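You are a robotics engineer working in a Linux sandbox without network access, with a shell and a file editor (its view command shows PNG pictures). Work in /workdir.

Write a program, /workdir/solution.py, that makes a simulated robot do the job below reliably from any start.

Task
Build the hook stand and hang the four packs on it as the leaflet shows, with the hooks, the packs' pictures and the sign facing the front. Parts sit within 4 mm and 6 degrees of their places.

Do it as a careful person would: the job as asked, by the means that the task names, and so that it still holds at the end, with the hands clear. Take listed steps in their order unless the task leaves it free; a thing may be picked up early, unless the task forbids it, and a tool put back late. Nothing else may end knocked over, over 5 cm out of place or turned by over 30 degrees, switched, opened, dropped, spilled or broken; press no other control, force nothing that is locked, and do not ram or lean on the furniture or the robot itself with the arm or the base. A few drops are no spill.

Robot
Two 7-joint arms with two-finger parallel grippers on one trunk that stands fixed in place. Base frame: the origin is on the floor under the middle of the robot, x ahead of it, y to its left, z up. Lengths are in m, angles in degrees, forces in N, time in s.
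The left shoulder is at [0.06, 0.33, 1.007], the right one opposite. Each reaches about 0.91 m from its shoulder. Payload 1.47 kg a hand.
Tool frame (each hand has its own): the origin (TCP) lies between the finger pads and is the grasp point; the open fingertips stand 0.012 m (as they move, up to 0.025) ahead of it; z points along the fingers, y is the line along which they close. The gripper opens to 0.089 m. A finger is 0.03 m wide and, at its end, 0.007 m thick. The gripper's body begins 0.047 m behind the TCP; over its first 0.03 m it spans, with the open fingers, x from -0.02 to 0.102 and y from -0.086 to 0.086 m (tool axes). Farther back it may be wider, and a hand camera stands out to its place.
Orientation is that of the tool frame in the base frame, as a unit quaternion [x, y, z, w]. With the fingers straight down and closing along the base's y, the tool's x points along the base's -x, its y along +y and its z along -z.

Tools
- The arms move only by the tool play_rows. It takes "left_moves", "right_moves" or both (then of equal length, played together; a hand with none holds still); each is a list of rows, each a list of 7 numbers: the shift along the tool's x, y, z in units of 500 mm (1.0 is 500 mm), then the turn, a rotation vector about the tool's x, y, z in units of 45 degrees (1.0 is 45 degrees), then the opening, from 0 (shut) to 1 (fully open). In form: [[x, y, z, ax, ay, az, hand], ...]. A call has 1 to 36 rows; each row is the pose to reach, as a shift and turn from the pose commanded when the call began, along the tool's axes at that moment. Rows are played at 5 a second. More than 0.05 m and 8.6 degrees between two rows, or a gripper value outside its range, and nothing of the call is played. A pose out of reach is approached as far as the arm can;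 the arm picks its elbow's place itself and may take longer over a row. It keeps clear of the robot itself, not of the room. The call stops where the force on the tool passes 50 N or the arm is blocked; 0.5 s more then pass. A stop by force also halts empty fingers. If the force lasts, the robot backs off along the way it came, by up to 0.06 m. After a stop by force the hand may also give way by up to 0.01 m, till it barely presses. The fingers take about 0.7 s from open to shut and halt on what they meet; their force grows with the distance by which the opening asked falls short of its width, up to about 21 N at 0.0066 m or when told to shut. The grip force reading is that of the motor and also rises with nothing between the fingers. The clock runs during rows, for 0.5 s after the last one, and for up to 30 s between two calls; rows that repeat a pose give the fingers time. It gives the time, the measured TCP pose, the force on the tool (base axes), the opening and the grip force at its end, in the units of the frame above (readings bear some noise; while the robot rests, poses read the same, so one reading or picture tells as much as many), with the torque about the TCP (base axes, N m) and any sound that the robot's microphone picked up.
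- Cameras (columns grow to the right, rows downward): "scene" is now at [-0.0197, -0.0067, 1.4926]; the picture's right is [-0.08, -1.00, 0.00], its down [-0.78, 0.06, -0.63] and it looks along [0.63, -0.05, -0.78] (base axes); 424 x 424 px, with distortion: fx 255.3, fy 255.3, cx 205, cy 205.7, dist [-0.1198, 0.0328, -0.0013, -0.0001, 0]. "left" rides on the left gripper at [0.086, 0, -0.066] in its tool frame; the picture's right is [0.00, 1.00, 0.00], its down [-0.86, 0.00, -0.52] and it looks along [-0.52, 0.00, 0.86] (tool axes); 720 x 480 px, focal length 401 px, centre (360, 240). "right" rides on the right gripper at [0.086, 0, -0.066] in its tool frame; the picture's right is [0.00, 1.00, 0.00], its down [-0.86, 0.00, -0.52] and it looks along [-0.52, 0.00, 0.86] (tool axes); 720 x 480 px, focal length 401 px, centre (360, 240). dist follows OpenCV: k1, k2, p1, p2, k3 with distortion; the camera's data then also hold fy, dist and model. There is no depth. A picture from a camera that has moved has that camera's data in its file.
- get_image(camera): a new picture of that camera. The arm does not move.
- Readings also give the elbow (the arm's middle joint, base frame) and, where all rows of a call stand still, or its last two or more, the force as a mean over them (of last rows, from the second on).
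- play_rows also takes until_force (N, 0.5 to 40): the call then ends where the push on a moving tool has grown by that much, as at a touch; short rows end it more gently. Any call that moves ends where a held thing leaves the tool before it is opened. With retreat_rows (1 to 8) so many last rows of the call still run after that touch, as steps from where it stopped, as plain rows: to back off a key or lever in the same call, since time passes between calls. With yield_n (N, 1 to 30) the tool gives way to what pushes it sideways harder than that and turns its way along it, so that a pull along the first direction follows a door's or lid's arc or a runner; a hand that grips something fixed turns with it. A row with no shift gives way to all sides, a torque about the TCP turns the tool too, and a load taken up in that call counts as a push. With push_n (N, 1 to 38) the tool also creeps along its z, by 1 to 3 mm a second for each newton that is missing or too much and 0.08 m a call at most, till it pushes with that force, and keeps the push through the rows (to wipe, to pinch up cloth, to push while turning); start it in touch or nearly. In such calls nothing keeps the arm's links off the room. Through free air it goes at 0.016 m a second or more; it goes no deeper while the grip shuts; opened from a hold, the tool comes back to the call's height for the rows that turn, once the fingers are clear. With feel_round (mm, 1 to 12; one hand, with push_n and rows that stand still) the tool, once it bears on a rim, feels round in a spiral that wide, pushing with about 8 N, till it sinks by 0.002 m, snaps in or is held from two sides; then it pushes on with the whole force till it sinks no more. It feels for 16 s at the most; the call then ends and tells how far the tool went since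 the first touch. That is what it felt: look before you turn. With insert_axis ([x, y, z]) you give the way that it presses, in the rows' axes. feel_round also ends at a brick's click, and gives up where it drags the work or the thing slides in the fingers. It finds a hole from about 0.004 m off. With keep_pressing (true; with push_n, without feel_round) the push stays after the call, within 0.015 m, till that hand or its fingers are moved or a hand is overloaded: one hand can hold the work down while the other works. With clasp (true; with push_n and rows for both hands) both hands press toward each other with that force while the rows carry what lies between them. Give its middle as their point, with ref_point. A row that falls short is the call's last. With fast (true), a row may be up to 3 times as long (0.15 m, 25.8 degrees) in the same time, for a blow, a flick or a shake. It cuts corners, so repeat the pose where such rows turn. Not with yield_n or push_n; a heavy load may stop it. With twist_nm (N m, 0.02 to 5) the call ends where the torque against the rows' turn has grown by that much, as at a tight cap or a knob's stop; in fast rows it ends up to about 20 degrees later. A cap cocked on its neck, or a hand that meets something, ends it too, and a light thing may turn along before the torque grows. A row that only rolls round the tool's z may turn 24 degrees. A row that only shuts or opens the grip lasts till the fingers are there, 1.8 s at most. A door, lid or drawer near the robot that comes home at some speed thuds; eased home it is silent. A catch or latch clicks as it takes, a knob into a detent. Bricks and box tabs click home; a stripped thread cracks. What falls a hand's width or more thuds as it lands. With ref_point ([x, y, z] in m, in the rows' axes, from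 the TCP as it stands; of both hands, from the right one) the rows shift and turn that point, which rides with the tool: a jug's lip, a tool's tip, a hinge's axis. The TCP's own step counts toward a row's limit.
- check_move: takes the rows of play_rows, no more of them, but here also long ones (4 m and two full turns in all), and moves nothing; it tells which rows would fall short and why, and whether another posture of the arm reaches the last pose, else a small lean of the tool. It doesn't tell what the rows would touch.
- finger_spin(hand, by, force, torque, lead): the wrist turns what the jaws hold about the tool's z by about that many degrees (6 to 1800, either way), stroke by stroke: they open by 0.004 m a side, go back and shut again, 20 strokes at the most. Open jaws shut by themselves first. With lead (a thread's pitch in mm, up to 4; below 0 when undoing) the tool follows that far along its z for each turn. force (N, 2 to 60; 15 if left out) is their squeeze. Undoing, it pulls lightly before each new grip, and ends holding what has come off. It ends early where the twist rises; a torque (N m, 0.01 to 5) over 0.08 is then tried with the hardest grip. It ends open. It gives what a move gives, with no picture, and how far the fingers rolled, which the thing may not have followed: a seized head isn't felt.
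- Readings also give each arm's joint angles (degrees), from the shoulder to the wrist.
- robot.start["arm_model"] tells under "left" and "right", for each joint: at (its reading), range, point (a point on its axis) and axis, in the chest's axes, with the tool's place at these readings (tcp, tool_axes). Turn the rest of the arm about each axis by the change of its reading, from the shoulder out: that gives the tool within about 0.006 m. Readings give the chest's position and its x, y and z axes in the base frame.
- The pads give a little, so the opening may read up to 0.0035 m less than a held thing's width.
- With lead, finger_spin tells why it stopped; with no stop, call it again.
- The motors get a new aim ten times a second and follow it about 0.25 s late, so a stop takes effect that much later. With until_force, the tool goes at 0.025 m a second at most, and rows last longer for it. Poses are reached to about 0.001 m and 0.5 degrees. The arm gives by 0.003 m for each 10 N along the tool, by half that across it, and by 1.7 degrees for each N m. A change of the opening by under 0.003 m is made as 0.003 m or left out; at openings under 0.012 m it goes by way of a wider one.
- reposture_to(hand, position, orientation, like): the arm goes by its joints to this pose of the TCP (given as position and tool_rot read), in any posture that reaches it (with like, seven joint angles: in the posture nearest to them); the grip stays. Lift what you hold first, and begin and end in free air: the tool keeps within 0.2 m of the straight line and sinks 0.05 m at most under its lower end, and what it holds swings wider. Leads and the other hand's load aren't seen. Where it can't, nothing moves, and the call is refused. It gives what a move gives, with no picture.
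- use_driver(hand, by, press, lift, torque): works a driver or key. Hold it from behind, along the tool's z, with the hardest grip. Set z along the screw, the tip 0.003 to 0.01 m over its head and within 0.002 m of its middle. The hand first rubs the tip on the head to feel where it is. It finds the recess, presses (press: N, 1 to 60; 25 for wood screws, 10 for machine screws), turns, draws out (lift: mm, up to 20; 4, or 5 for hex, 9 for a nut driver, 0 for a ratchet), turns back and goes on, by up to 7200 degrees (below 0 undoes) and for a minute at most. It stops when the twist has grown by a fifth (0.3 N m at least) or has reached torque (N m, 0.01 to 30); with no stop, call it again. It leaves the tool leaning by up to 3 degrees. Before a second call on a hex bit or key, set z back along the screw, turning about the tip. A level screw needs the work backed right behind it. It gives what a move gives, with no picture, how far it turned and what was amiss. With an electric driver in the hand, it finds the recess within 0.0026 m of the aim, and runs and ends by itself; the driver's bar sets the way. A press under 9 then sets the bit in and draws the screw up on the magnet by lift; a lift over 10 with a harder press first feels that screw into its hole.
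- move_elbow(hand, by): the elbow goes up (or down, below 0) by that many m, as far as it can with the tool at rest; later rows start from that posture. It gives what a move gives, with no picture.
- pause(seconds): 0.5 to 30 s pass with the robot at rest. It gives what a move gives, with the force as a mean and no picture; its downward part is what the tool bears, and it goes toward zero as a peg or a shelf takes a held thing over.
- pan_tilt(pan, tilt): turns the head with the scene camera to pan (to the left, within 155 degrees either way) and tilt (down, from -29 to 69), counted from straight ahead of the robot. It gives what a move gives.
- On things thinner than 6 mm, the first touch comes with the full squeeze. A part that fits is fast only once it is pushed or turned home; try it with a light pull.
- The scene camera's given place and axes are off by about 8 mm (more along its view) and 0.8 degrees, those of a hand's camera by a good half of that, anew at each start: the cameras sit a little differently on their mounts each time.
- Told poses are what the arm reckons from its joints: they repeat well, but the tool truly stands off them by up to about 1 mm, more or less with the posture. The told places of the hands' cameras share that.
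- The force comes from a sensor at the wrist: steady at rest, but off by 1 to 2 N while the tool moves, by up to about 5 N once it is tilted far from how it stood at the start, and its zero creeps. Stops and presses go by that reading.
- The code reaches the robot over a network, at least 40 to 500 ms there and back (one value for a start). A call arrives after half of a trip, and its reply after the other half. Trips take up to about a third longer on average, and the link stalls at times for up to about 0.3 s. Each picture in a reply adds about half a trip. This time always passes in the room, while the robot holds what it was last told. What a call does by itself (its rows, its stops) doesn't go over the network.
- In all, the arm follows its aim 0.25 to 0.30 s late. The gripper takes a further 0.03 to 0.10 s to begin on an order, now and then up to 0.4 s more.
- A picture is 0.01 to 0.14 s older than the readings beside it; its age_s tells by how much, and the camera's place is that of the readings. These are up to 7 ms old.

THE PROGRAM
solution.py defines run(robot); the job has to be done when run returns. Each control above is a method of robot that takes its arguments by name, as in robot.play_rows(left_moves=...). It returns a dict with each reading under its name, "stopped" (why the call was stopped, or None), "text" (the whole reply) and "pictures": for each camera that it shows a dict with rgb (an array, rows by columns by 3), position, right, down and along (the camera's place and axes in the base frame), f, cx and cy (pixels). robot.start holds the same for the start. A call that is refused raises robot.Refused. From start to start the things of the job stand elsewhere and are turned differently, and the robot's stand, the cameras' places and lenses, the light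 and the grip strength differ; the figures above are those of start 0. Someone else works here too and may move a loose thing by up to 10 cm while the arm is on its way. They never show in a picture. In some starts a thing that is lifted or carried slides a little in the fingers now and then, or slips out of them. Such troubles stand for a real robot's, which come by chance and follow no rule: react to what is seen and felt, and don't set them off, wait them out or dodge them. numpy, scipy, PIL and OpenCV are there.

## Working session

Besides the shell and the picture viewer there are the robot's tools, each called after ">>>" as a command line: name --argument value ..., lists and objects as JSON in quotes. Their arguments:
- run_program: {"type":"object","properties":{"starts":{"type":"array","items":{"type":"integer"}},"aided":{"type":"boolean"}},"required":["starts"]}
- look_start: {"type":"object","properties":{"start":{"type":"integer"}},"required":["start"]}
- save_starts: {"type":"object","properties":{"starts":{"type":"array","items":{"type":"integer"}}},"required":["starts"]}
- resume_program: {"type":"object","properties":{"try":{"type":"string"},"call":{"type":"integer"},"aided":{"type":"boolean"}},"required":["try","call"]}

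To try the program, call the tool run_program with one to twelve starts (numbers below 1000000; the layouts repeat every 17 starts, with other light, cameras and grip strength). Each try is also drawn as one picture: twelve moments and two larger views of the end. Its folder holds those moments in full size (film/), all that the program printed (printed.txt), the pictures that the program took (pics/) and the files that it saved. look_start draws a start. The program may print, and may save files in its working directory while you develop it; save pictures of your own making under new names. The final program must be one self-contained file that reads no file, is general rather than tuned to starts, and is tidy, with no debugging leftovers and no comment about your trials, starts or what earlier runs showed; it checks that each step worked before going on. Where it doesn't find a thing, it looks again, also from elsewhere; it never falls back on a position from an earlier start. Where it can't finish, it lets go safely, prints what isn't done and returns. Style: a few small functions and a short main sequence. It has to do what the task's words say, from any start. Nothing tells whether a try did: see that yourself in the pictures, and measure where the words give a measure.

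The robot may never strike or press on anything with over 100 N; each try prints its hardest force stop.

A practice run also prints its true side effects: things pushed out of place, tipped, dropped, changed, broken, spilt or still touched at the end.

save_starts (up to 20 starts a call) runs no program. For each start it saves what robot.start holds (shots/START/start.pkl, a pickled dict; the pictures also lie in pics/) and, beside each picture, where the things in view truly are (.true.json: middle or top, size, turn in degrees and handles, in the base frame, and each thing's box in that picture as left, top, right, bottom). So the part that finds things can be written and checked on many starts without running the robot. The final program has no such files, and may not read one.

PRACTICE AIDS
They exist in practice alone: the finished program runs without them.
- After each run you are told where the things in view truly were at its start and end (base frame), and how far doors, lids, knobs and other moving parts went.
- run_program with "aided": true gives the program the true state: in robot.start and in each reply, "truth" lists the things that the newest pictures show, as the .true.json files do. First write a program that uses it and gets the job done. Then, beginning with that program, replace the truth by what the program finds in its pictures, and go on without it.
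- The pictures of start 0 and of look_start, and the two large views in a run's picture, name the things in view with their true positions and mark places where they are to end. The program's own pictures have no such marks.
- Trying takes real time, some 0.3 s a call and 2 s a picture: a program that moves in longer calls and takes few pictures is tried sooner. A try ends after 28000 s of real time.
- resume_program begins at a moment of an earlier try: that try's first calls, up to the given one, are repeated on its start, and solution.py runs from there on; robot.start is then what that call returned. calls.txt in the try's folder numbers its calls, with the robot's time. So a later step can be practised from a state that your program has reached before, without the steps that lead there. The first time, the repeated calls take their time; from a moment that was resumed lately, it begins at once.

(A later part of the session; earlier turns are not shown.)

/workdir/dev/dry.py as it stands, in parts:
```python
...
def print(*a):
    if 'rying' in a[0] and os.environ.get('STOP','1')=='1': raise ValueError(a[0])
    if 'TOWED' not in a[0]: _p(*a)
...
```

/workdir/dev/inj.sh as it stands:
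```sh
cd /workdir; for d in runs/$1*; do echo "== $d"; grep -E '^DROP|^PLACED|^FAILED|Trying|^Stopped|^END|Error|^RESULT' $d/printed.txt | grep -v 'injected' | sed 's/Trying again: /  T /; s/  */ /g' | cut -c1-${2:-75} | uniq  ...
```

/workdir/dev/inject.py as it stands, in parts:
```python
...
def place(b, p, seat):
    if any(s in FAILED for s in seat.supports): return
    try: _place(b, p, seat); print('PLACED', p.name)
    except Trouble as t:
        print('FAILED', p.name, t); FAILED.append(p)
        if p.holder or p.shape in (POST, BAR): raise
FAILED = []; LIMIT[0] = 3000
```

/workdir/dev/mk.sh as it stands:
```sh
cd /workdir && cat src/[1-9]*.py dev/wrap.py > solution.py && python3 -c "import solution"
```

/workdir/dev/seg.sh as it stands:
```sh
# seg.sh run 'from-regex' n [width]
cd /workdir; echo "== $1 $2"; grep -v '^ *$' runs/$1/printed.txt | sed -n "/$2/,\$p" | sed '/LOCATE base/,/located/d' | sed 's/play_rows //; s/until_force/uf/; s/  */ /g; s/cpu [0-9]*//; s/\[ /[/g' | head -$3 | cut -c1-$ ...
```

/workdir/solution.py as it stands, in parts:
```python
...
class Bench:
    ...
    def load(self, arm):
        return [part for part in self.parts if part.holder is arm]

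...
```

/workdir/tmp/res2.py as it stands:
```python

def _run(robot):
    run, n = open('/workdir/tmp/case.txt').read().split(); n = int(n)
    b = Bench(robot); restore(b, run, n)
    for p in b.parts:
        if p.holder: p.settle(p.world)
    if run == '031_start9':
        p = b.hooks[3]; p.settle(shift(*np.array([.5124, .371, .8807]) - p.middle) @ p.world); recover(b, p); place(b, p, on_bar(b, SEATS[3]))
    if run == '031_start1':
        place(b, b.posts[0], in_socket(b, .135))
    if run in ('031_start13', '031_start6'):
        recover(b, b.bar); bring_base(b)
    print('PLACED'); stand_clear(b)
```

```bash
cd /workdir && sh dev/seg.sh 032_start9 'LOCATE hook' 400 | grep 'LOCATE\|located\|PLAN\|Trying\|best hook . [24]' | head -30; echo 031_start1 182 > tmp/case.txt
```

```text
== 032_start9 LOCATE hook
#261 LOCATE hook 4
 v270 best hook 4 2 0.36 [513.6 372.8 822.6] err [-41.4 17.8 42.6] yaw 4.5 tilt 3.1/90 
 v279 best hook 4 2 0.00 [549.1 358. 777.7] err [-5.9 3. -2.3] yaw 91.0 tilt 156.4/90 
 v276 best hook 4 2 0.71 [555.6 356.8 774.9] err [0.6 1.8 -5.1] yaw 0.6 tilt 90.5/90 
 v279 best hook 4 2 0.80 [555.7 356.2 778.1] err [0.7 1.2 -1.9] yaw 0.6 tilt 90.7/90 
 v279 best hook 4 2 0.82 [555.3 355.8 779.2] err [0.3 0.8 -0.8] yaw 5.1 tilt 92.8/90 
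 v291 best hook 4 4 0.85 [555.5 355.7 779.8] err [0.5 0.7 -0.2] yaw 2.0 tilt 91.3/90 
 v291 best hook 4 4 0.85 [555.5 355.8 779.9] err [0.5 0.8 -0.1] yaw 1.8 tilt 91.2/90 
 #291 located, moved [26.4 17.7 -128. ][-85.7 -45.9 -45. ] err [0.5 0.8 -0.1] yaw 1.8 tilt 91.2/90
#291 PLAN hook 4 left w 23 at [23.4 -8.5 -8.6] tilt 12 cam [-0.3 -0.9 0. ] cost 1.4 
#309 LOCATE hook 4
 v319 best hook 4 2 0.16 [680.4 267.4 745.4] err [22.4 -13.6 -0.6] yaw -12.3 tilt 91.1/90 
 v314 best hook 4 2 0.78 [660.4 280.2 746.4] err [2.4 -0.8 0.4] yaw 0.9 tilt 90.0/90 
 v319 best hook 4 2 0.77 [660.3 280.5 745.9] err [2.3 -0.5 -0.1] yaw -2.5 tilt 90.4/90 
 v319 best hook 4 2 0.77 [660.4 280.5 745.8] err [2.4 -0.5 -0.2] yaw -3.4 tilt 90.5/90 
 v331 best hook 4 4 0.76 [660. 280.6 746.3] err [2. -0.4 0.3] yaw -14.9 tilt 91.8/90 
 v331 best hook 4 4 0.76 [660. 280.6 746.3] err [2. -0.4 0.3] yaw -16.4 tilt 92.0/90 
 v340 best hook 4 2 0.69 [656.2 279.7 750. ] err [-1.8 -1.3 4. ] yaw -3.3 tilt 90.1/90 
 v337 best hook 4 2 0.83 [658.7 281.5 745.5] err [0.7 0.5 -0.5] yaw -3.3 tilt 90.3/90 
 #340 located, moved [-0.5 -0.2 27.7][0.1 -0.3 -1.2] err [0.7 0.5 -0.5] yaw -3.3 tilt 90.3/90
#340 PLAN hook 4 left w 15 at [23.5 0. -1.5] tilt -20 cam [-0.3 0. 0.9] cost 0.7 
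#357 LOCATE hook 4
 v365 best hook 4 2 0.45 [680.2 243.6 759.1] err [6.2 -1.4 7.1] yaw 3.0 tilt 31.9/0 
 v362 best hook 4 2 0.78 [674. 244.7 750.5] err [-0. -0.3 -1.5] yaw 1.5 tilt 4.5/0 
 v365 best hook 4 2 0.79 [674. 244.7 750.7] err [-0. -0.3 -1.3] yaw 1.4 tilt 4.4/0 
 v365 best hook 4 2 0.80 [674. 244.7 750.7] err [-0. -0.3 -1.3] yaw 1.4 tilt 4.3/0 
 v377 best hook 4 4 0.73 [674.2 244.9 751.2] err [0.2 -0.1 -0.8] yaw 0.9 tilt 2.4/0 
 v377 best hook 4 4 0.72 [674.2 244.9 751.3] err [0.2 -0.1 -0.7] yaw 0.7 tilt 2.3/0 
 v386 best hook 4 2 0.87 [675.2 244.5 752.4] err [1.2 -0.5 0.4] yaw 0.2 tilt 0.4/0 
```

>>> resume_program --try "031_start1" --call 182 --aided true

```text
start 1: the program ran to its end; ended at 578 s after 102 calls; force stops 0; side effects: none; picture: runs/033_start1/film.png
truly, at the start (base frame, m): stand base middle [0.672, 0.102, 0.765], turned -67.0 degrees; stand post middle [0.629, 0.533, 0.853], turned -68.0 degrees; stand post middle [0.663, 0.45, 0.853], turned -68.0 degrees; cross bar middle [0.516, 0.104, 0.753], turned -94.0 degrees; display hook middle [0.522, 0.519, 0.78], turned -68.0 degrees; display hook middle [0.54, 0.474, 0.78], turned -68.0 degrees; display hook middle [0.558, 0.43, 0.78], turned -68.0 degrees; display hook middle [0.576, 0.385, 0.78], turned -68.0 degrees; hair tie pack middle [0.527, -0.164, 0.788], turned -85.0 degrees; dental floss pack middle [0.744, -0.161, 0.788], turned -128.0 degrees; plaster pack middle [0.627, -0.137, 0.788], turned 34.0 degrees; lip balm pack middle [0.644, -0.292, 0.788], turned -47.0 degrees; offer sign middle [0.457, 0.033, 0.769], turned 91.0 degrees; parts board middle [0.591, 0.469, 0.765], turned -68.0 degrees
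truly, at the end (base frame, m): stand base middle [0.621, 0.15, 0.765], turned -54.0 degrees; stand post middle [0.565, 0.277, 0.849], turned -54.0 degrees; stand post middle [0.724, 0.059, 0.849], turned -54.0 degrees; cross bar middle [0.494, 0.677, 0.753], turned 0.0 degrees; display hook middle [0.522, 0.519, 0.78], turned -68.0 degrees; display hook middle [0.54, 0.474, 0.78], turned -68.0 degrees; display hook middle [0.558, 0.43, 0.78], turned -68.0 degrees; display hook middle [0.576, 0.385, 0.78], turned -68.0 degrees; hair tie pack middle [0.527, -0.164, 0.788], turned -85.0 degrees; dental floss pack middle [0.744, -0.161, 0.788], turned -128.0 degrees; plaster pack middle [0.627, -0.137, 0.788], turned 34.0 degrees; lip balm pack middle [0.644, -0.292, 0.788], turned -47.0 degrees; offer sign middle [0.457, 0.033, 0.769], turned 91.0 degrees
```

```bash
cd /workdir && grep 'LOCATE\|located\|PLAN\|Trying\|until_force.: [46]' runs/033_start1/printed.txt | sed 's/  */ /g' | cut -c1-130 | head -20; echo 031_start13 118 > tmp/case.txt
```

```text
Trying again: no grasp takes the post 1 toward its place.
 #186 play_rows left {'until_force': 4} f [0.3 0.1 1.2] w 0.0 T [-9. 17. 1.] 
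 #187 play_rows left {'until_force': 6} f [0.3 0.2 0.9] w 0.0 T [-9. 13. 0.] 
#190 LOCATE base
 #198 located, moved [-0.1 0.1 0.1][-0. 0. -0.] err [-0.4 1. 0.6] yaw 0.2 tilt 0.1/0
#198 LOCATE post 1
 #227 located, moved [-8.3 -1.2 -3.2][-0.6 -3.2 1.9] err [-0.1 0.8 -0.2] yaw 0.5 tilt 89.9/90
#227 PLAN post 1 left w 16 at [ 0. 23.4 121.5] tilt -30 cam [-0. -0.5 -0.9] cost 1.7 cpu 36
 #239 play_rows left {'until_force': 4} f [0.3 0. 0.9] w 15.9 T [-4. 2. 1.] stopped in row 11 (left hand): the force on the tool c
#243 PLAN post 1 left w 16 at [ 0. 21.7 138.8] tilt -10 cam [-0. -0.2 1. ] cost 1.2 cpu 39
```

>>> resume_program --try "031_start13" --call 118 --aided true

```text
start 13: the program ran to its end; ended at 543 s after 153 calls; force stops 0; side effects: none; picture: runs/034_start13/film.png
truly, at the start (base frame, m): stand base middle [0.739, -0.115, 0.765], turned -90.0 degrees; stand post middle [0.679, 0.297, 0.853], turned -66.0 degrees; stand post middle [0.716, 0.215, 0.853], turned -66.0 degrees; cross bar middle [0.546, -0.114, 0.753], turned -103.0 degrees; display hook middle [0.572, 0.279, 0.78], turned -66.0 degrees; display hook middle [0.592, 0.235, 0.78], turned -66.0 degrees; display hook middle [0.611, 0.192, 0.78], turned -66.0 degrees; display hook middle [0.63, 0.148, 0.78], turned -66.0 degrees; hair tie pack middle [0.654, -0.346, 0.788], turned -85.0 degrees; dental floss pack middle [0.601, -0.355, 0.788], turned -90.0 degrees; plaster pack middle [0.535, -0.311, 0.788], turned -117.0 degrees; lip balm pack middle [0.715, -0.332, 0.788], turned -50.0 degrees; offer sign middle [0.453, -0.153, 0.769], turned -82.0 degrees; parts board middle [0.643, 0.232, 0.765], turned -66.0 degrees
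truly, at the end (base frame, m): stand base middle [0.505, -0.078, 0.765], turned -88.0 degrees; stand post middle [0.679, 0.297, 0.853], turned -66.0 degrees; stand post middle [0.716, 0.215, 0.853], turned -66.0 degrees; cross bar middle [0.558, -0.652, 0.75], turned 150.0 degrees; display hook middle [0.572, 0.279, 0.78], turned -66.0 degrees; display hook middle [0.592, 0.235, 0.78], turned -66.0 degrees; display hook middle [0.611, 0.192, 0.78], turned -66.0 degrees; display hook middle [0.63, 0.148, 0.78], turned -66.0 degrees; hair tie pack middle [0.654, -0.346, 0.788], turned -85.0 degrees; dental floss pack middle [0.603, -0.367, 0.788], turned -71.0 degrees; plaster pack middle [0.53, -0.316, 0.788], turned -151.0 degrees; lip balm pack middle [0.715, -0.332, 0.788], turned -50.0 degrees; offer sign middle [0.545, -0.476, 0.769], turned -30.0 degrees
```

```bash
cd /workdir && grep 'LOCATE cr\|PLAN\|Trying\|until_force.: [46]\|PLACED\|TOW\|Error\|Trouble' runs/034_start13/printed.txt | sed 's/  */ /g' | cut -c1-130 | head -30; echo 031_start6 94 > tmp/case.txt; sed -i "s/        recover(b, b.bar); bring_base(b)/        if run == '031_start6': b.bar.settle(shift(*np.array([.5713, -.3761, .9006]) - b.bar.middle) @ b.bar.world)\n        recover(b, b.bar); bring_base(b)/" tmp/res2.py; sh dev/mk.sh; cat tmp/res2.py >> solution.py
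```

```text
#127 LOCATE cross bar
TOW 109.94 [(0.135, 680.0, -95.0, -115), (-0.135, 555.0, -76.0, -66), (0.135, 497.0, -76.0, -89)] ['cross bar']
Trying again: no grasp takes the cross bar toward its place.
 #138 play_rows right {'until_force': 4} f [ 0.2 -0.4 0.7] w 0.0 T [6. 3. 0.] 
 #139 play_rows right {'until_force': 6} f [-0.2 -0.3 0.8] w 0.0 T [5. 0. 1.] 
#150 LOCATE cross bar
#167 PLAN cross bar right w 20 at [ 0. 18. 11.] tilt 0 cam [1. 0. 0.] cost 1.2 cpu 22
 #180 play_rows right {'until_force': 4} f [0.1 0.1 0.6] w 21.8 T [ -4. -16. 5.] stopped in row 10 (right hand): the force on the 
#184 LOCATE cross bar
#204 PLAN base right w 25 at [135. 25.6 52.1] tilt -20 cam [-0. -0.9 -0.3] cost 0.0 cpu 28
#223 PLAN base right w 25 at [-126.7 30. 49.9] tilt 40 cam [-0.8 0. 0.6] cost 0.0 cpu 30
#241 PLAN base right w 25 at [135. 30. 52.9] tilt 0 cam [-0. 1. 0.] cost 0.0 cpu 30
TOW 0.45 [] []
PLACED
```

>>> resume_program --try "031_start6" --call 94 --aided true

```text
start 6: the program ran to its end; ended at 281 s after 57 calls; force stops 0; side effects: none; picture: runs/035_start6/film.png
truly, at the start (base frame, m): stand base middle [0.645, -0.096, 0.765], turned 80.0 degrees; stand post middle [0.526, 0.31, 0.853], turned -64.0 degrees; stand post middle [0.565, 0.229, 0.853], turned -64.0 degrees; cross bar middle [0.511, -0.202, 0.753], turned -87.0 degrees; display hook middle [0.42, 0.289, 0.78], turned -64.0 degrees; display hook middle [0.44, 0.246, 0.78], turned -64.0 degrees; display hook middle [0.461, 0.203, 0.78], turned -64.0 degrees; display hook middle [0.482, 0.159, 0.78], turned -64.0 degrees; hair tie pack middle [0.447, -0.411, 0.788], turned -77.0 degrees; dental floss pack middle [0.589, -0.305, 0.788], turned -130.0 degrees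; plaster pack middle [0.537, -0.392, 0.788], turned 158.0 degrees; lip balm pack middle [0.678, -0.365, 0.788], turned -68.0 degrees; offer sign middle [0.394, -0.144, 0.769], turned -101.0 degrees; parts board middle [0.492, 0.244, 0.765], turned -64.0 degrees
truly, at the end (base frame, m): stand base middle [0.526, -0.088, 0.765], turned 40.0 degrees; stand post middle [0.526, 0.31, 0.853], turned -64.0 degrees; stand post middle [0.565, 0.229, 0.853], turned -64.0 degrees; cross bar middle [0.626, -0.398, 0.753], turned -119.0 degrees; display hook middle [0.42, 0.289, 0.78], turned -64.0 degrees; display hook middle [0.44, 0.246, 0.78], turned -64.0 degrees; display hook middle [0.461, 0.203, 0.78], turned -64.0 degrees; display hook middle [0.482, 0.159, 0.78], turned -64.0 degrees; hair tie pack middle [0.447, -0.411, 0.788], turned -77.0 degrees; dental floss pack middle [0.589, -0.305, 0.788], turned -130.0 degrees; plaster pack middle [0.537, -0.392, 0.788], turned 158.0 degrees; lip balm pack middle [0.683, -0.368, 0.788], turned -70.0 degrees; offer sign middle [0.494, -0.57, 0.769], turned -154.0 degrees
```

```bash
cd /workdir && python3 -c "
import pickle
for f in ('031_start13/v118',):
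    print(f,[(t['name'][:6],t['centre'],t['yaw']) for t in pickle.load(open(f'runs/{f}.pkl','rb'))['truth'] if 'pack' in t['name']])
"; sed -i 's/LIMIT\[0\] = 3000/LIMIT[0] = 5000/' dev/inject.py; sed -i 's/except Trouble as t:/except (Trouble, Lost) as t:/; s/        if p.holder or p.shape in (POST, BAR): raise/        if p.holder or p.shape in (POST, BAR): raise\n        if isinstance(t, Lost): p.settle(shift(0.5, 0, 0))/' dev/inject.py; tail -9 dev/inject.py; echo "pack sign" > tmp/inject.txt; sh dev/mk.sh; cat dev/inject.py >> solution.py
```

```text
031_start13/v118 [('hair t', [0.654, -0.346, 0.788], -85.0), ('dental', [0.603, -0.367, 0.788], -71.0), ('plaste', [0.53, -0.316, 0.788], -151.0), ('lip ba', [0.715, -0.332, 0.788], -50.0)]
_place = place
def place(b, p, seat):
    if any(s in FAILED for s in seat.supports): return
    try: _place(b, p, seat); print('PLACED', p.name)
    except (Trouble, Lost) as t:
        print('FAILED', p.name, t); FAILED.append(p)
        if p.holder or p.shape in (POST, BAR): raise
        if isinstance(t, Lost): p.settle(shift(0.5, 0, 0))
FAILED = []; LIMIT[0] = 5000
```

>>> run_program --starts '[0,3,5,8,12,15]' --aided true

```text
start 0: the program ran to its end; ended at 1345 s after 714 calls; force stops 0; side effects: none; picture: runs/036_start0/film.png
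truly, at the start (base frame, m): stand base middle [0.814, -0.133, 0.765], turned 122.0 degrees; stand post middle [0.625, 0.32, 0.853], turned -61.0 degrees; stand post middle [0.668, 0.241, 0.853], turned -61.0 degrees; cross bar middle [0.615, -0.059, 0.753], turned 80.0 degrees; display hook middle [0.519, 0.294, 0.78], turned -61.0 degrees; display hook middle [0.542, 0.251, 0.78], turned -61.0 degrees; display hook middle [0.565, 0.209, 0.78], turned -61.0 degrees; display hook middle [0.588, 0.167, 0.78], turned -61.0 degrees; hair tie pack middle [0.586, -0.497, 0.788], turned -73.0 degrees; dental floss pack middle [0.639, -0.285, 0.788], turned 177.0 degrees; plaster pack middle [0.553, -0.254, 0.788], turned -78.0 degrees; lip balm pack middle [0.663, -0.476, 0.788], turned -167.0 degrees; offer sign middle [0.503, -0.126, 0.769], turned 89.0 degrees; parts board middle [0.594, 0.252, 0.765], turned -61.0 degrees
truly, at the end (base frame, m): stand base middle [0.542, -0.073, 0.765], turned 81.0 degrees; stand post middle [0.492, -0.201, 0.849], turned -99.0 degrees; stand post middle [0.535, 0.065, 0.849], turned -99.0 degrees; cross bar middle [0.515, -0.068, 0.921], turned 81.0 degrees; display hook middle [0.56, 0.024, 0.919], turned 81.0 degrees; display hook middle [0.55, -0.041, 0.919], turned 81.0 degrees; display hook middle [0.539, -0.107, 0.919], turned 81.0 degrees; display hook middle [0.529, -0.171, 0.919], turned 81.0 degrees; hair tie pack middle [0.536, -0.172, 0.874], turned 81.0 degrees; dental floss pack middle [0.547, -0.108, 0.874], turned 81.0 degrees; plaster pack middle [0.556, -0.043, 0.874], turned 81.0 degrees; lip balm pack middle [0.567, 0.022, 0.874], turned 81.0 degrees; offer sign middle [0.515, -0.068, 0.959], turned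 81.0 degrees

start 3: the program ran to its end; ended at 330 s after 153 calls; force stops 0; side effects: hk sign on the floor; picture: runs/036_start3/film.png
truly, at the start (base frame, m): stand base middle [0.671, -0.057, 0.765], turned 94.0 degrees; stand post middle [0.832, 0.27, 0.853], turned -111.0 degrees; stand post middle [0.8, 0.186, 0.853], turned -111.0 degrees; cross bar middle [0.565, 0.0, 0.753], turned -90.0 degrees; display hook middle [0.744, 0.333, 0.78], turned -111.0 degrees; display hook middle [0.727, 0.288, 0.78], turned -111.0 degrees; display hook middle [0.71, 0.243, 0.78], turned -111.0 degrees; display hook middle [0.693, 0.199, 0.78], turned -111.0 degrees; hair tie pack middle [0.491, -0.237, 0.788], turned 62.0 degrees; dental floss pack middle [0.759, -0.309, 0.788], turned -100.0 degrees; plaster pack middle [0.558, -0.195, 0.788], turned -110.0 degrees; offer sign middle [0.484, -0.023, 0.769], turned 81.0 degrees
truly, at the end (base frame, m): stand base middle [0.671, -0.057, 0.765], turned 94.0 degrees; stand post middle [0.832, 0.27, 0.853], turned -111.0 degrees; stand post middle [0.8, 0.186, 0.853], turned -111.0 degrees; cross bar middle [0.565, 0.0, 0.753], turned -90.0 degrees; display hook middle [0.744, 0.333, 0.78], turned -111.0 degrees; display hook middle [0.71, 0.243, 0.78], turned -111.0 degrees; display hook middle [0.693, 0.199, 0.78], turned -111.0 degrees; hair tie pack middle [0.491, -0.237, 0.788], turned 62.0 degrees; dental floss pack middle [0.759, -0.309, 0.788], turned -100.0 degrees; plaster pack middle [0.558, -0.195, 0.788], turned -110.0 degrees; lip balm pack middle [0.762, -0.399, 0.788], turned -113.0 degrees; offer sign middle [0.239, 0.113, 0.009], turned -66.0 degrees

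start 5: the program ran to its end; ended at 1282 s after 737 calls; force stops 0; side effects: none; picture: runs/036_start5/film.png
truly, at the start (base frame, m): stand base middle [0.744, -0.132, 0.765], turned 99.0 degrees; stand post middle [0.754, 0.279, 0.853], turned -66.0 degrees; stand post middle [0.791, 0.197, 0.853], turned -66.0 degrees; cross bar middle [0.575, -0.186, 0.753], turned -84.0 degrees; display hook middle [0.646, 0.26, 0.78], turned -66.0 degrees; display hook middle [0.666, 0.216, 0.78], turned -66.0 degrees; hair tie pack middle [0.733, -0.49, 0.788], turned -50.0 degrees; dental floss pack middle [0.681, -0.363, 0.788], turned -106.0 degrees; plaster pack middle [0.562, -0.383, 0.788], turned -87.0 degrees; lip balm pack middle [0.791, -0.385, 0.788], turned -105.0 degrees; offer sign middle [0.487, -0.107, 0.769], turned 80.0 degrees
truly, at the end (base frame, m): stand base middle [0.561, -0.102, 0.765], turned 97.0 degrees; stand post middle [0.55, -0.239, 0.849], turned -173.0 degrees; stand post middle [0.515, 0.028, 0.849], turned -83.0 degrees; cross bar middle [0.534, -0.106, 0.921], turned -83.0 degrees; display hook middle [0.551, -0.005, 0.919], turned 97.0 degrees; display hook middle [0.56, -0.07, 0.919], turned 97.0 degrees; display hook middle [0.568, -0.135, 0.919], turned 97.0 degrees; display hook middle [0.577, -0.201, 0.919], turned 97.0 degrees; hair tie pack middle [0.583, -0.2, 0.875], turned 97.0 degrees; dental floss pack middle [0.575, -0.134, 0.875], turned 98.0 degrees; plaster pack middle [0.567, -0.069, 0.875], turned 97.0 degrees; lip balm pack middle [0.556, -0.004, 0.875], turned 97.0 degrees; offer sign middle [0.534, -0.105, 0.959], turned 97.0 degrees

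start 8: the program ran to its end; ended at 1546 s after 802 calls; force stops 0; side effects: none; picture: runs/036_start8/film.png
truly, at the start (base frame, m): stand base middle [0.741, 0.127, 0.765], turned 77.0 degrees; stand post middle [0.694, 0.453, 0.853], turned -124.0 degrees; stand post middle [0.643, 0.379, 0.853], turned -124.0 degrees; cross bar middle [0.587, 0.093, 0.753], turned 101.0 degrees; display hook middle [0.622, 0.535, 0.78], turned -124.0 degrees; display hook middle [0.595, 0.495, 0.78], turned -124.0 degrees; display hook middle [0.568, 0.456, 0.78], turned -124.0 degrees; display hook middle [0.541, 0.416, 0.78], turned -124.0 degrees; hair tie pack middle [0.53, -0.18, 0.788], turned -53.0 degrees; dental floss pack middle [0.661, -0.097, 0.788], turned -97.0 degrees; plaster pack middle [0.59, -0.09, 0.788], turned -109.0 degrees; lip balm pack middle [0.703, -0.298, 0.788], turned 72.0 degrees; offer sign middle [0.505, 0.102, 0.769], turned -91.0 degrees; parts board middle [0.619, 0.45, 0.765], turned -124.0 degrees
truly, at the end (base frame, m): stand base middle [0.566, 0.124, 0.765], turned 76.0 degrees; stand post middle [0.505, 0.0, 0.849], turned -104.0 degrees; stand post middle [0.571, 0.262, 0.849], turned -104.0 degrees; cross bar middle [0.539, 0.131, 0.921], turned -104.0 degrees; display hook middle [0.592, 0.219, 0.919], turned 76.0 degrees; display hook middle [0.576, 0.155, 0.919], turned 76.0 degrees; display hook middle [0.56, 0.093, 0.919], turned 76.0 degrees; display hook middle [0.544, 0.027, 0.919], turned 76.0 degrees; hair tie pack middle [0.549, 0.026, 0.874], turned 76.0 degrees; dental floss pack middle [0.567, 0.092, 0.874], turned 76.0 degrees; plaster pack middle [0.581, 0.154, 0.874], turned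 76.0 degrees; lip balm pack middle [0.599, 0.219, 0.874], turned 76.0 degrees; offer sign middle [0.54, 0.131, 0.959], turned 76.0 degrees

start 12: the program ran to its end; ended at 1508 s after 590 calls; force stops 0; side effects: none; picture: runs/036_start12/film.png
truly, at the start (base frame, m): stand base middle [0.695, -0.008, 0.765], turned -175.0 degrees; stand post middle [0.691, 0.401, 0.853], turned -62.0 degrees; stand post middle [0.733, 0.322, 0.853], turned -62.0 degrees; cross bar middle [0.441, 0.002, 0.753], turned -90.0 degrees; display hook middle [0.585, 0.375, 0.78], turned -62.0 degrees; display hook middle [0.608, 0.333, 0.78], turned -62.0 degrees; display hook middle [0.63, 0.291, 0.78], turned -62.0 degrees; display hook middle [0.653, 0.248, 0.78], turned -62.0 degrees; hair tie pack middle [0.504, -0.272, 0.788], turned -102.0 degrees; dental floss pack middle [0.572, -0.163, 0.788], turned -82.0 degrees; plaster pack middle [0.66, -0.295, 0.788], turned -118.0 degrees; lip balm pack middle [0.799, -0.328, 0.788], turned 38.0 degrees; offer sign middle [0.487, 0.039, 0.769], turned 86.0 degrees
truly, at the end (base frame, m): stand base middle [0.572, 0.023, 0.765], turned -108.0 degrees; stand post middle [0.929, 0.118, 0.748], turned 22.0 degrees; stand post middle [0.642, 0.142, 0.849], turned -18.0 degrees; cross bar middle [0.602, -0.44, 0.753], turned 0.0 degrees; display hook middle [0.959, -0.02, 0.749], turned -4.0 degrees; display hook middle [0.649, 0.198, 0.747], turned -163.0 degrees; display hook middle [0.662, 0.185, 0.749], turned -172.0 degrees; display hook middle [0.531, 0.098, 0.757], turned -151.0 degrees; hair tie pack middle [0.504, -0.272, 0.788], turned -102.0 degrees; dental floss pack middle [0.653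, -0.199, 0.788], turned -90.0 degrees; plaster pack middle [0.66, -0.295, 0.788], turned -118.0 degrees; lip balm pack middle [0.799, -0.328, 0.788], turned 38.0 degrees; offer sign middle [0.619, 0.585, 0.749], turned -150.0 degrees

start 15: the program ran to its end; ended at 1267 s after 735 calls; force stops 0; side effects: none; picture: runs/036_start15/film.png
truly, at the start (base frame, m): stand base middle [0.761, 0.05, 0.765], turned 37.0 degrees; stand post middle [0.726, 0.385, 0.853], turned -87.0 degrees; stand post middle [0.73, 0.295, 0.853], turned -87.0 degrees; cross bar middle [0.541, 0.07, 0.753], turned -85.0 degrees; display hook middle [0.619, 0.407, 0.78], turned -87.0 degrees; display hook middle [0.622, 0.359, 0.78], turned -87.0 degrees; display hook middle [0.624, 0.311, 0.78], turned -87.0 degrees; display hook middle [0.626, 0.263, 0.78], turned -87.0 degrees; hair tie pack middle [0.559, -0.412, 0.788], turned 96.0 degrees; dental floss pack middle [0.727, -0.26, 0.788], turned -77.0 degrees; plaster pack middle [0.676, -0.325, 0.788], turned -82.0 degrees; lip balm pack middle [0.719, -0.409, 0.788], turned -120.0 degrees; offer sign middle [0.45, 0.093, 0.769], turned -76.0 degrees
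truly, at the end (base frame, m): stand base middle [0.533, -0.088, 0.765], turned 66.0 degrees; stand post middle [0.452, -0.199, 0.849], turned 66.0 degrees; stand post middle [0.561, 0.047, 0.849], turned -114.0 degrees; cross bar middle [0.508, -0.076, 0.921], turned 66.0 degrees; display hook middle [0.575, 0.002, 0.919], turned 66.0 degrees; display hook middle [0.549, -0.058, 0.919], turned 66.0 degrees; display hook middle [0.522, -0.119, 0.919], turned 66.0 degrees; display hook middle [0.495, -0.179, 0.919], turned 66.0 degrees; hair tie pack middle [0.501, -0.182, 0.875], turned 66.0 degrees; dental floss pack middle [0.527, -0.121, 0.875], turned 66.0 degrees; plaster pack middle [0.556, -0.061, 0.875], turned 66.0 degrees; lip balm pack middle [0.582, -0.001, 0.875], turned 66.0 degrees; offer sign middle [0.508, -0.076, 0.959], turned 66.0 degrees
```

```bash
cd /workdir && sh dev/inj.sh 036 70 | grep -v 'PLACED \(post\|hook\|cross\)'
```

```text
== runs/036_start0
DROP sign 0.98 [ 470.8 -506. 818.2]
DROP yellow pack 0.55 [ 597.5 -464.7 911.8]
DROP green pack 0.61 [ 597.7 -517.9 928.9]
DROP red pack 0.59 [ 607.3 -334.3 883.6]
PLACED red pack
DROP purple pack 0.64 [ 686.1 -163.7 864.5]
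PLACED purple pack
PLACED green pack
PLACED yellow pack
PLACED sign
RESULT OK post 1,-1,0/0/1 post 0,-1,0/0/1 bar 1,-3,0/0/2 hook 0,-2,-1/
END calls 712 real 1209 cpu 151
== runs/036_start12
DROP sign 0.16 [491.3 20.8 918.3]
DROP green pack 0.67 [ 627.5 -185.5 833.6]
T the post 2 is not where it was.
T the post 1 is not where it was.
13  T no grasp takes the post 1 toward its place.
FAILED post 1 the post 1 could not be put in its place
Stopped: the post 1 could not be put in its place. Not done: post 1, c
RESULT BAD post 0,0,0/0/0 post -270,0,0/0/0 bar 431,142,-168/-72/0 hoo
END calls 587 real 1536 cpu 477
== runs/036_start15
DROP sign 0.98 [426.2 298.1 808.8]
T no hand gets at the socket.
T the left arm was stopped (left hand): the held thing left the tool;
DROP red pack 0.55 [ 567. -298.1 861.4]
PLACED red pack
DROP yellow pack 0.61 [ 646. -186. 884.1]
PLACED yellow pack
DROP green pack 0.59 [ 648.4 -194.8 881.1]
PLACED green pack
T the right arm was stopped (right hand): the held thing left the too
PLACED purple pack
PLACED sign
RESULT OK post 1,-1,0/0/0 post 0,-1,0/0/0 bar 1,-2,0/0/1 hook 0,-2,-1/
END calls 732 real 1168 cpu 135
== runs/036_start3
DROP sign 0.01 [483.8 -25.3 825. ]
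Stopped: the sign is not to be seen. Not done: post 1, post 2, cross b
RESULT BAD post 368,-176,4/-25/0 post 98,-176,4/-25/0 bar 64,72,-168/-
END calls 151 real 349 cpu 80
== runs/036_start5
DROP sign 0.60 [ 590. -365.1 913.8]
DROP yellow pack 0.47 [ 614.3 -250.2 1020.2]
PLACED yellow pack
DROP green pack 0.75 [ 657.2 -166.9 1015.1]
PLACED green pack
DROP red pack 0.04 [ 729.1 -489.9 862.5]
PLACED red pack
DROP purple pack 0.23 [ 768.1 -306.5 885.3]
PLACED purple pack
PLACED sign
RESULT OK post 1,-1,0/0/1 post 0,-1,0/0/1 bar 0,-3,0/0/1 hook -1,-2,-1
END calls 731 real 1181 cpu 139
== runs/036_start8
DROP sign 0.98 [602.5 702.8 836. ]
DROP yellow pack 0.55 [529.2 -92.2 835.6]
DROP red pack 0.61 [584.7 -83.8 975.3]
PLACED red pack
PLACED yellow pack
DROP green pack 0.59 [ 602.7 0.2 1005.4]
PLACED green pack
DROP purple pack 0.64 [ 567.6 -176.9 839. ]
T the purple pack is not where it was.
PLACED purple pack
PLACED sign
RESULT OK post 0,-1,0/0/1 post 0,-1,0/0/1 bar 0,-2,0/0/2 hook 0,-2,-1/
END calls 799 real 1398 cpu 198
```

```bash
cd /workdir && sh dev/seg.sh 036_start12 'PLAN sign' 60 150; sh dev/seg.sh 036_start3 'PLAN sign' 12 150
```

```text
== 036_start12 PLAN sign
#32 PLAN sign right w 4 at [-0. 0. 48.6] tilt 0 cam [-1. 0. -0.] cost 0.0 
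 v36 fit sign moved [-0.9 -0. -0.1][0. 0. -0.] agree 0.98 err [-0.2 -1.2 0.2] yaw 0.1 tilt 0.1/0 
 #38 right {'uf': 5} f [0.3 0.1 0.3] w 17.6 T [-1. 6. 1.] 
 #40 right {'uf': 10} f [0.4 0.4 -0.8] w 4.0 T [-5. 5. 1.] 
DROP sign 0.16 [491.3 20.8 918.3]
Trying again: injected drop.
#56 LOCATE sign
 v65 best sign 2 0.07 [493.7 22.3 909. ] err [22.7 0.3 150. ] yaw -1.1 tilt 6.7/70 
 misfit sign 9.7 6.6deg [0.9 -5.6 -9.1]
 misfit sign 6.9 6.6deg [0.9 -5.6 -6.1]
 v68 best sign 1 0.41 [473.5 291.3 750. ] err [2.5 269.3 -9. ] yaw 179.6 tilt 102.4/70 
 v74 best sign 2 0.16 [464.5 291.9 751.1] err [-6.5 269.9 -7.9] yaw -178.6 tilt 100.2/70 
 v71 best sign 2 0.81 [470.5 21.6 760.1] err [-0.5 -0.4 1.1] yaw -0.5 tilt 76.5/70 
 #74 located, moved [1.3 -7.1 -136. ][-76.4 1.3 0.8] err [-0.5 -0.4 1.1] yaw -0.5 tilt 76.5/70
#74 PLAN sign left w 28 at [143. -21.3 14. ] tilt 2 cam [-1. 0. -0.] cost 1.0 
 v78 fit sign moved [0.1 1.1 4.9][0.1 2. -0.5] agree 0.83 err [-5.6 0.7 1.1] yaw -2.6 tilt 76.5/70 
 #80 left {'uf': 5} f [-0.1 0.5 0.2] w 42.4 T [-7. -1. 2.] 
 #82 left {'uf': 10} f [-0.2 0.5 -0.6] w 28.8 T [0. -4. 2.] 
 #86 left {'uf': 4} f [0.5 0.3 1.9] w 28.0 T [-7. 7. 0.] 
 v90 fit sign moved [0. 0. 0.][0. 0. -0.] agree 0.19 err [-2.3 2. 0.6] yaw 0.0 tilt 90.0/104 UNSEEN
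#90 LOCATE sign
 v98 best sign 2 0.92 [619. 585.2 748.3] err [0. 0.2 -0.7] yaw -0.0 tilt 104.3/104 
 misfit sign 3.2 14.3deg [-1.2 -5.9 3.6]
 #98 located, moved [-1.2 -5.9 3.6][-14.3 -0. 0.2] err [0. 0.2 -0.7] yaw -0.0 tilt 104.3/104
#98 PLAN cross bar right w 8 at [-0. 0. 29.8] tilt 0 cam [1. 0. 0.] cost 0.0 
 v103 fit cross bar moved [0.7 -1.1 -0. ][0. -0. 0.2] agree 0.79 err [-0.1 -1.2 0. ] yaw -0.4 tilt 0.1/0 
 #105 right {'uf': 5} f [0.4 -0.1 -0.2] w 22.4 T [2. 6. 1.] 
 #107 right {'uf': 10} f [0.5 -0.1 -1.1] w 8.0 T [3. 7. 1.] 
 #111 right {'uf': 4} f [0.3 -0.3 1. ] w 8.0 T [4. -8. 2.] stopped in row 14 (right hand): the force on the tool changed by as much as was asked; the 
 v115 fit cross bar moved [-0. -0.7 -0. ][0. -0. -0.2] agree 0.78 err [0.1 0.3 -0.3] yaw -0.2 tilt 0.0/0 
#115 PLAN base left w 25 at [-125.1 30. 48.3] tilt 50 cam [-0.6 0. 0.8] cost 0.0 
 v120 fit base moved [0.2 0. 0. ][0. 0. 0.] agree 0.83 err [-0.5 -0.5 0.5] yaw 0.1 tilt 0.2/0 
 #122 left {'uf': 5} f [-0.3 0.2 -0.1] w 38.8 T [1. -5. -2.] 
 #124 left {'uf': 25} f [8.6 -1.7 -0.2] w 24.4 T [18. -11. -34.] 
TOW 1.62 [(0.135, 630.0, 1.0, -131), (-0.135, 571.0, 18.0, -106)] ['green pack']
#134 PLAN green pack right w 40 at [-0. -0. 81.9] tilt 0 cam [-0. 1. 0.] cost 0.0 
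 v139 fit green pack moved [0. 1. 0.][-0. 0. -0.] agree 0.97 err [0.1 0.2 0.8] yaw -0.0 tilt 0.1/0 
 #141 right {'uf': 5} f [0.3 0. -0.1] w 54.0 T [2. 4. 2.] 
 #143 right {'uf': 10} f [0.5 -0.1 -0.7] w 39.6 T [3. 6. 2.] 
DROP green pack 0.67 [627.5 -185.5 833.6]
Trying again: injected drop.
#157 LOCATE green pack
 v166 best green pack 2 0.95 [626.5 -185.3 788.4] err [-0.5 -0.3 0.4] yaw -0.2 tilt 0.0/0 
 misfit green pack 33.2 0.3deg [0.2 -0.8 -33.2]
 misfit green pack 30.2 0.3deg [0.2 -0.8 -30.2]
 misfit green pack 27.2 0.3deg [0.2 -0.8 -27.2]
 misfit green pack 24.2 0.3deg [0.1 -0.8 -24.2]
 misfit green pack 21.2 0.3deg [0.1 -0.8 -21.2]
 misfit green pack 18.2 0.3deg [0.1 -0.8 -18.2]
 misfit green pack 15.2 0.3deg [0.1 -0.8 -15.2]
 misfit green pack 12.2 0.3deg [0.1 -0.8 -12.2]
 misfit green pack 9.2 0.3deg [0.1 -0.8 -9.2]
 misfit green pack 6.2 0.3deg [0.1 -0.8 -6.2]
 #166 located, moved [0.2 -0.8 -45.2][0.1 -0.3 0. ] err [-0.5 -0.3 0.4] yaw -0.2 tilt 0.0/0
#166 PLAN green pack right w 40 at [-0. -0. 81.9] tilt 0 cam [-0. 1. 0.] cost 0.0 
 v170 fit green pack moved [-0.2 0.8 0. ][-0. 0. -0.] agree 0.98 err [0.3 -0.1 0.5] yaw -0.2 tilt 0.0/0 
 #172 right {'uf': 5} f [-0.2 -0.1 -0.5] w 54.0 T [3. -3. 2.] 
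 #174 right {'uf': 10} f [0. -0.1 -0.2] w 39.6 T [2. 0. 1.] 
 v177 track green pack moved [-0.3 -0.6 0.2][-0.1 0.2 0.1] agree 0.92 err [-0.3 -0.3 -0.3] yaw -0.1 tilt 0.1/0 
 #178 right {'uf': 4} f [-0.5 0. 1.8] w 39.6 T [-3. 6. 0.] 
== 036_start3 PLAN sign
#32 PLAN sign right w 4 at [-0. 0. 48.6] tilt 0 cam [1. 0. 0.] cost 0.0 
 v36 fit sign moved [-1.4 -0.7 0.1][0. 0. 0.] agree 0.96 err [0.1 -1.7 0.1] yaw -0.1 tilt 0.0/0 
 #38 right {'uf': 5} f [0.3 0.4 0.2] w 17.5 T [-5. 3. 1.] 
 #40 right {'uf': 10} f [0.1 0.1 -0.8] w 4.1 T [-2. 1. 0.] 
DROP sign 0.01 [483.8 -25.3 825. ]
Trying again: injected drop.
#53 LOCATE sign
 v61 best sign 2 0.04 [485.6 -24.8 825.2] err [248.6 -137.8 797.2] yaw 153.9 tilt 1.0/44 
 v58 best sign 2 0.17 [548.9 -26.9 775. ] err [311.9 -139.9 747. ] yaw -24.0 tilt 102.7/44 
 v64 best sign 1 0.36 [493.9 -332.6 813.1] err [256.9 -445.6 785.1] yaw 144.9 tilt 4.7/44 
 v70 best sign 2 0.03 [495. -327.4 811.8] err [257. -440.4 784.8] yaw 143.8 tilt 4.2/45 
 v67 best sign 2 0.20 [424.2 -477.4 794. ] err [186.2 -590.4 767. ] yaw 160.9 tilt 103.2/45 
```

View /workdir/runs/036_start12/film.png

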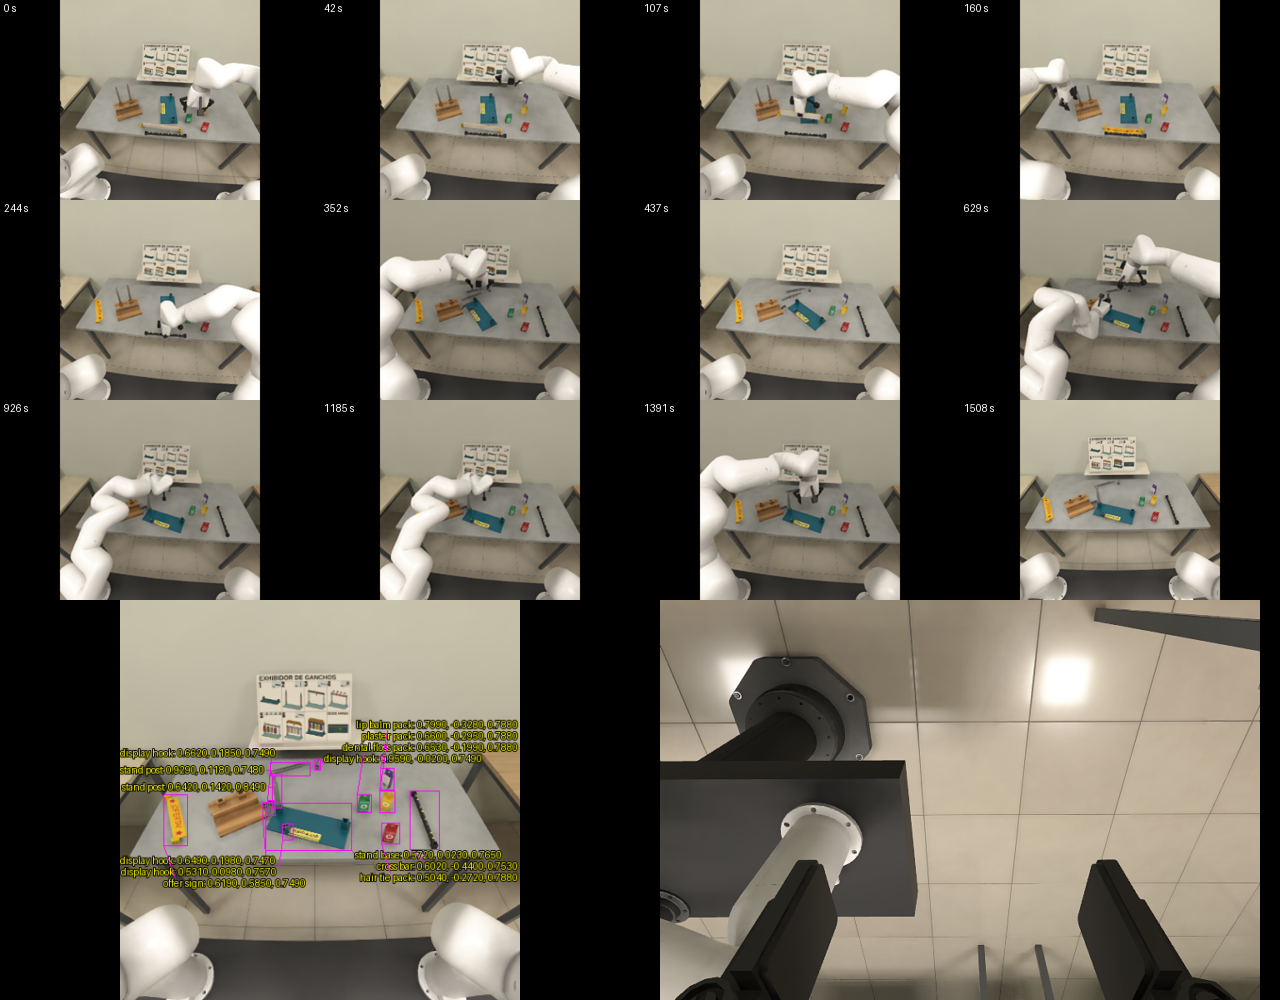

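```bash
cd /workdir && cat > tmp/sg.py <<'E'
import pickle,glob,sys,numpy as np
for f in sorted(glob.glob(f'runs/{sys.argv[1]}/v*.pkl'),key=lambda f:int(f.split('/v')[-1][:-4])):
    n=int(f.split('/v')[-1][:-4])
    if int(sys.argv[2])<=n<=int(sys.argv[3]):
        D=pickle.load(open(f,'rb')); print(n,D['side'],[(t['name'][-5:],t['centre'],t['tilt']) for t in D['truth'] if any(k in t['name'] for k in sys.argv[4:])])
E
python3 tmp/sg.py 036_start12 110 215 post board; sed -n '112,215p' runs/036_start12/calls.txt | awk '{printf "%s:%s:%s ",$1,$2,substr($4,1,4)}'; echo; sh dev/seg.sh 036_start12 '#178' 16 150; ls runs/036_start12/film
```

```text
115 right [(' post', [0.691, 0.401, 0.853], 0), (' post', [0.733, 0.322, 0.853], 0)]
120 left [(' post', [0.929, 0.118, 0.748], 90), (' post', [0.834, 0.151, 0.769], 104), ('board', [0.754, 0.182, 0.837], 109)]
131 left [(' post', [0.929, 0.118, 0.748], 90), (' post', [0.833, 0.15, 0.748], 90), ('board', [0.655, 0.325, 0.765], 0)]
134 left [(' post', [0.929, 0.118, 0.748], 90), (' post', [0.833, 0.15, 0.748], 90), ('board', [0.655, 0.325, 0.765], 0)]
139 right [(' post', [0.929, 0.118, 0.748], 90), (' post', [0.833, 0.15, 0.748], 90)]
154 left [(' post', [0.929, 0.118, 0.748], 90), (' post', [0.833, 0.15, 0.748], 90), ('board', [0.655, 0.325, 0.765], 0)]
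157 left [(' post', [0.929, 0.118, 0.748], 90), (' post', [0.833, 0.15, 0.748], 90), ('board', [0.655, 0.325, 0.765], 0)]
163 right [(' post', [0.929, 0.118, 0.748], 90), (' post', [0.833, 0.15, 0.748], 90)]
166 right [(' post', [0.929, 0.118, 0.748], 90), (' post', [0.833, 0.15, 0.748], 90)]
170 right [(' post', [0.929, 0.118, 0.748], 90), (' post', [0.833, 0.15, 0.748], 90)]
177 right [(' post', [0.929, 0.118, 0.748], 90), (' post', [0.833, 0.15, 0.748], 90)]
182 right [(' post', [0.929, 0.118, 0.748], 90), (' post', [0.833, 0.15, 0.748], 90)]
187 right [(' post', [0.929, 0.118, 0.748], 90), (' post', [0.833, 0.15, 0.748], 90), ('board', [0.655, 0.325, 0.765], 0)]
199 left [(' post', [0.929, 0.118, 0.748], 90), (' post', [0.833, 0.15, 0.748], 90), ('board', [0.655, 0.325, 0.765], 0)]
202 left [(' post', [0.929, 0.118, 0.748], 90), (' post', [0.833, 0.15, 0.748], 90), ('board', [0.655, 0.325, 0.765], 0)]
206 left [(' post', [0.929, 0.118, 0.748], 90), (' post', [0.833, 0.15, 0.748], 90), ('board', [0.655, 0.325, 0.765], 0)]
112:261.1:play 113:262.8:play 114:264.0:paus 115:264.2:get_ 116:266.3:play 117:269.2:repo 118:273.1:repo 119:274.3:paus 120:274.6:get_ 121:275.9:play 122:278.6:play 123:280.2:play 124:287.0:play 125:289.0:play 126:290.7:play 127:292.5:play 128:294.5:play 129:296.6:repo 130:297.8:paus 131:298.1:get_ 132:300.1:repo 133:301.4:paus 134:301.6:get_ 135:316.5:play 136:320.2:repo 137:323.3:repo 138:324.5:paus 139:324.8:get_ 140:326.8:play 141:329.4:play 142:331.0:play 143:333.8:play 144:335.1:repo 145:336.7:play 146:338.4:paus 147:340.0:play 148:341.6:play 149:343.0:play 150:344.8:play 151:346.9:repo 152:350.4:repo 153:351.6:paus 154:351.8:get_ 155:355.1:repo 156:356.4:paus 157:356.6:get_ 158:359.3:play 159:360.7:play 160:364.4:repo 161:367.4:repo 162:368.7:paus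 163:368.9:get_ 164:372.9:repo 165:374.2:paus 166:374.5:get_ 167:387.1:play 168:390.1:repo 169:391.3:paus 170:391.5:get_ 171:392.8:play 172:395.4:play 173:396.9:play 174:399.8:play 175:400.9:repo 176:402.1:paus 177:402.4:get_ 178:406.2:play 179:407.8:play 180:409.4:play 181:410.6:paus 182:410.9:get_ 183:412.7:play 184:413.9:repo 185:417.0:repo 186:418.2:paus 187:418.5:get_ 188:419.6:play 189:422.2:play 190:423.8:play 191:427.9:play 192:429.9:play 193:431.5:play 194:432.9:play 195:434.7:play 196:437.4:repo 197:440.0:repo 198:441.3:paus 199:441.5:get_ 200:444.1:repo 201:445.3:paus 202:445.6:get_ 203:447.8:play 204:452.3:repo 205:453.6:paus 206:453.8:get_ 207:455.1:play 208:457.6:play 209:459.2:play 210:464.7:play 211:466.7:play 212:468.4:play 213:470.1:play 214:471.5:play 215:473.1:repo 
== 036_start12 #178
 #178 right {'uf': 4} f [-0.5 0. 1.8] w 39.6 T [-3. 6. 0.] 
 v182 fit green pack moved [-0. 0.8 0. ][-0. -0. -0.] agree 0.96 err [-0.1 0.1 0.5] yaw -0.0 tilt 0.0/0 
#182 PLAN base right w 25 at [135. 30. 52.9] tilt 0 cam [-0. -1. -0.] cost 0.0 
 v187 fit base moved [0.6 0. -0.1][-0. -0. 0.1] agree 0.84 err [-0.3 0.3 0.4] yaw -0.5 tilt 0.0/0 
 #189 right {'uf': 5} f [-0.6 -0.2 -0.4] w 39.2 T [4. -9. 3.] 
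 #191 right {'uf': 25} f [1.4 8.5 -0.5] w 24.4 T [24. 16. -17.] 
#202 PLAN base left w 25 at [-135. 25.6 52.1] tilt 20 cam [-0. 0.9 0.3] cost 0.0 
 v206 fit base moved [1. -0.7 0.1][-0. -0. -0.2] agree 0.63 err [-1.2 0.1 0.6] yaw -0.2 tilt 0.0/0 
 #208 left {'uf': 5} f [0.3 0.6 0. ] w 38.8 T [-8. 3. -3.] 
 #210 left {'uf': 25} f [5.9 2.2 0. ] w 24.4 T [14. -17. -24.] 
TOW 0.41 [] []
#220 PLAN post 2 left w 10 at [-0. -1.2 192.8] tilt 10 cam [-0. 1. 0.2] cost 0.0 
 v225 fit post 2 moved [-0. 0. 0.][0. 0. 0.] agree 0.21 err [-142.1 251.2 104.7] yaw -6.1 tilt 0.1/90 UNSEEN
Trying again: the post 2 is not where it was.
#225 LOCATE board
 v234 best board 2 0.52 [657.4 329.6 764.5] err [2.4 3.6 -0.5] yaw -3.6 tilt 0.1/0 
00_0s.png
01_42s.png
02_107s.png
03_160s.png
04_244s.png
05_352s.png
06_437s.png
07_629s.png
08_926s.png
09_1185s.png
10_1391s.png
11_1508s.png
```

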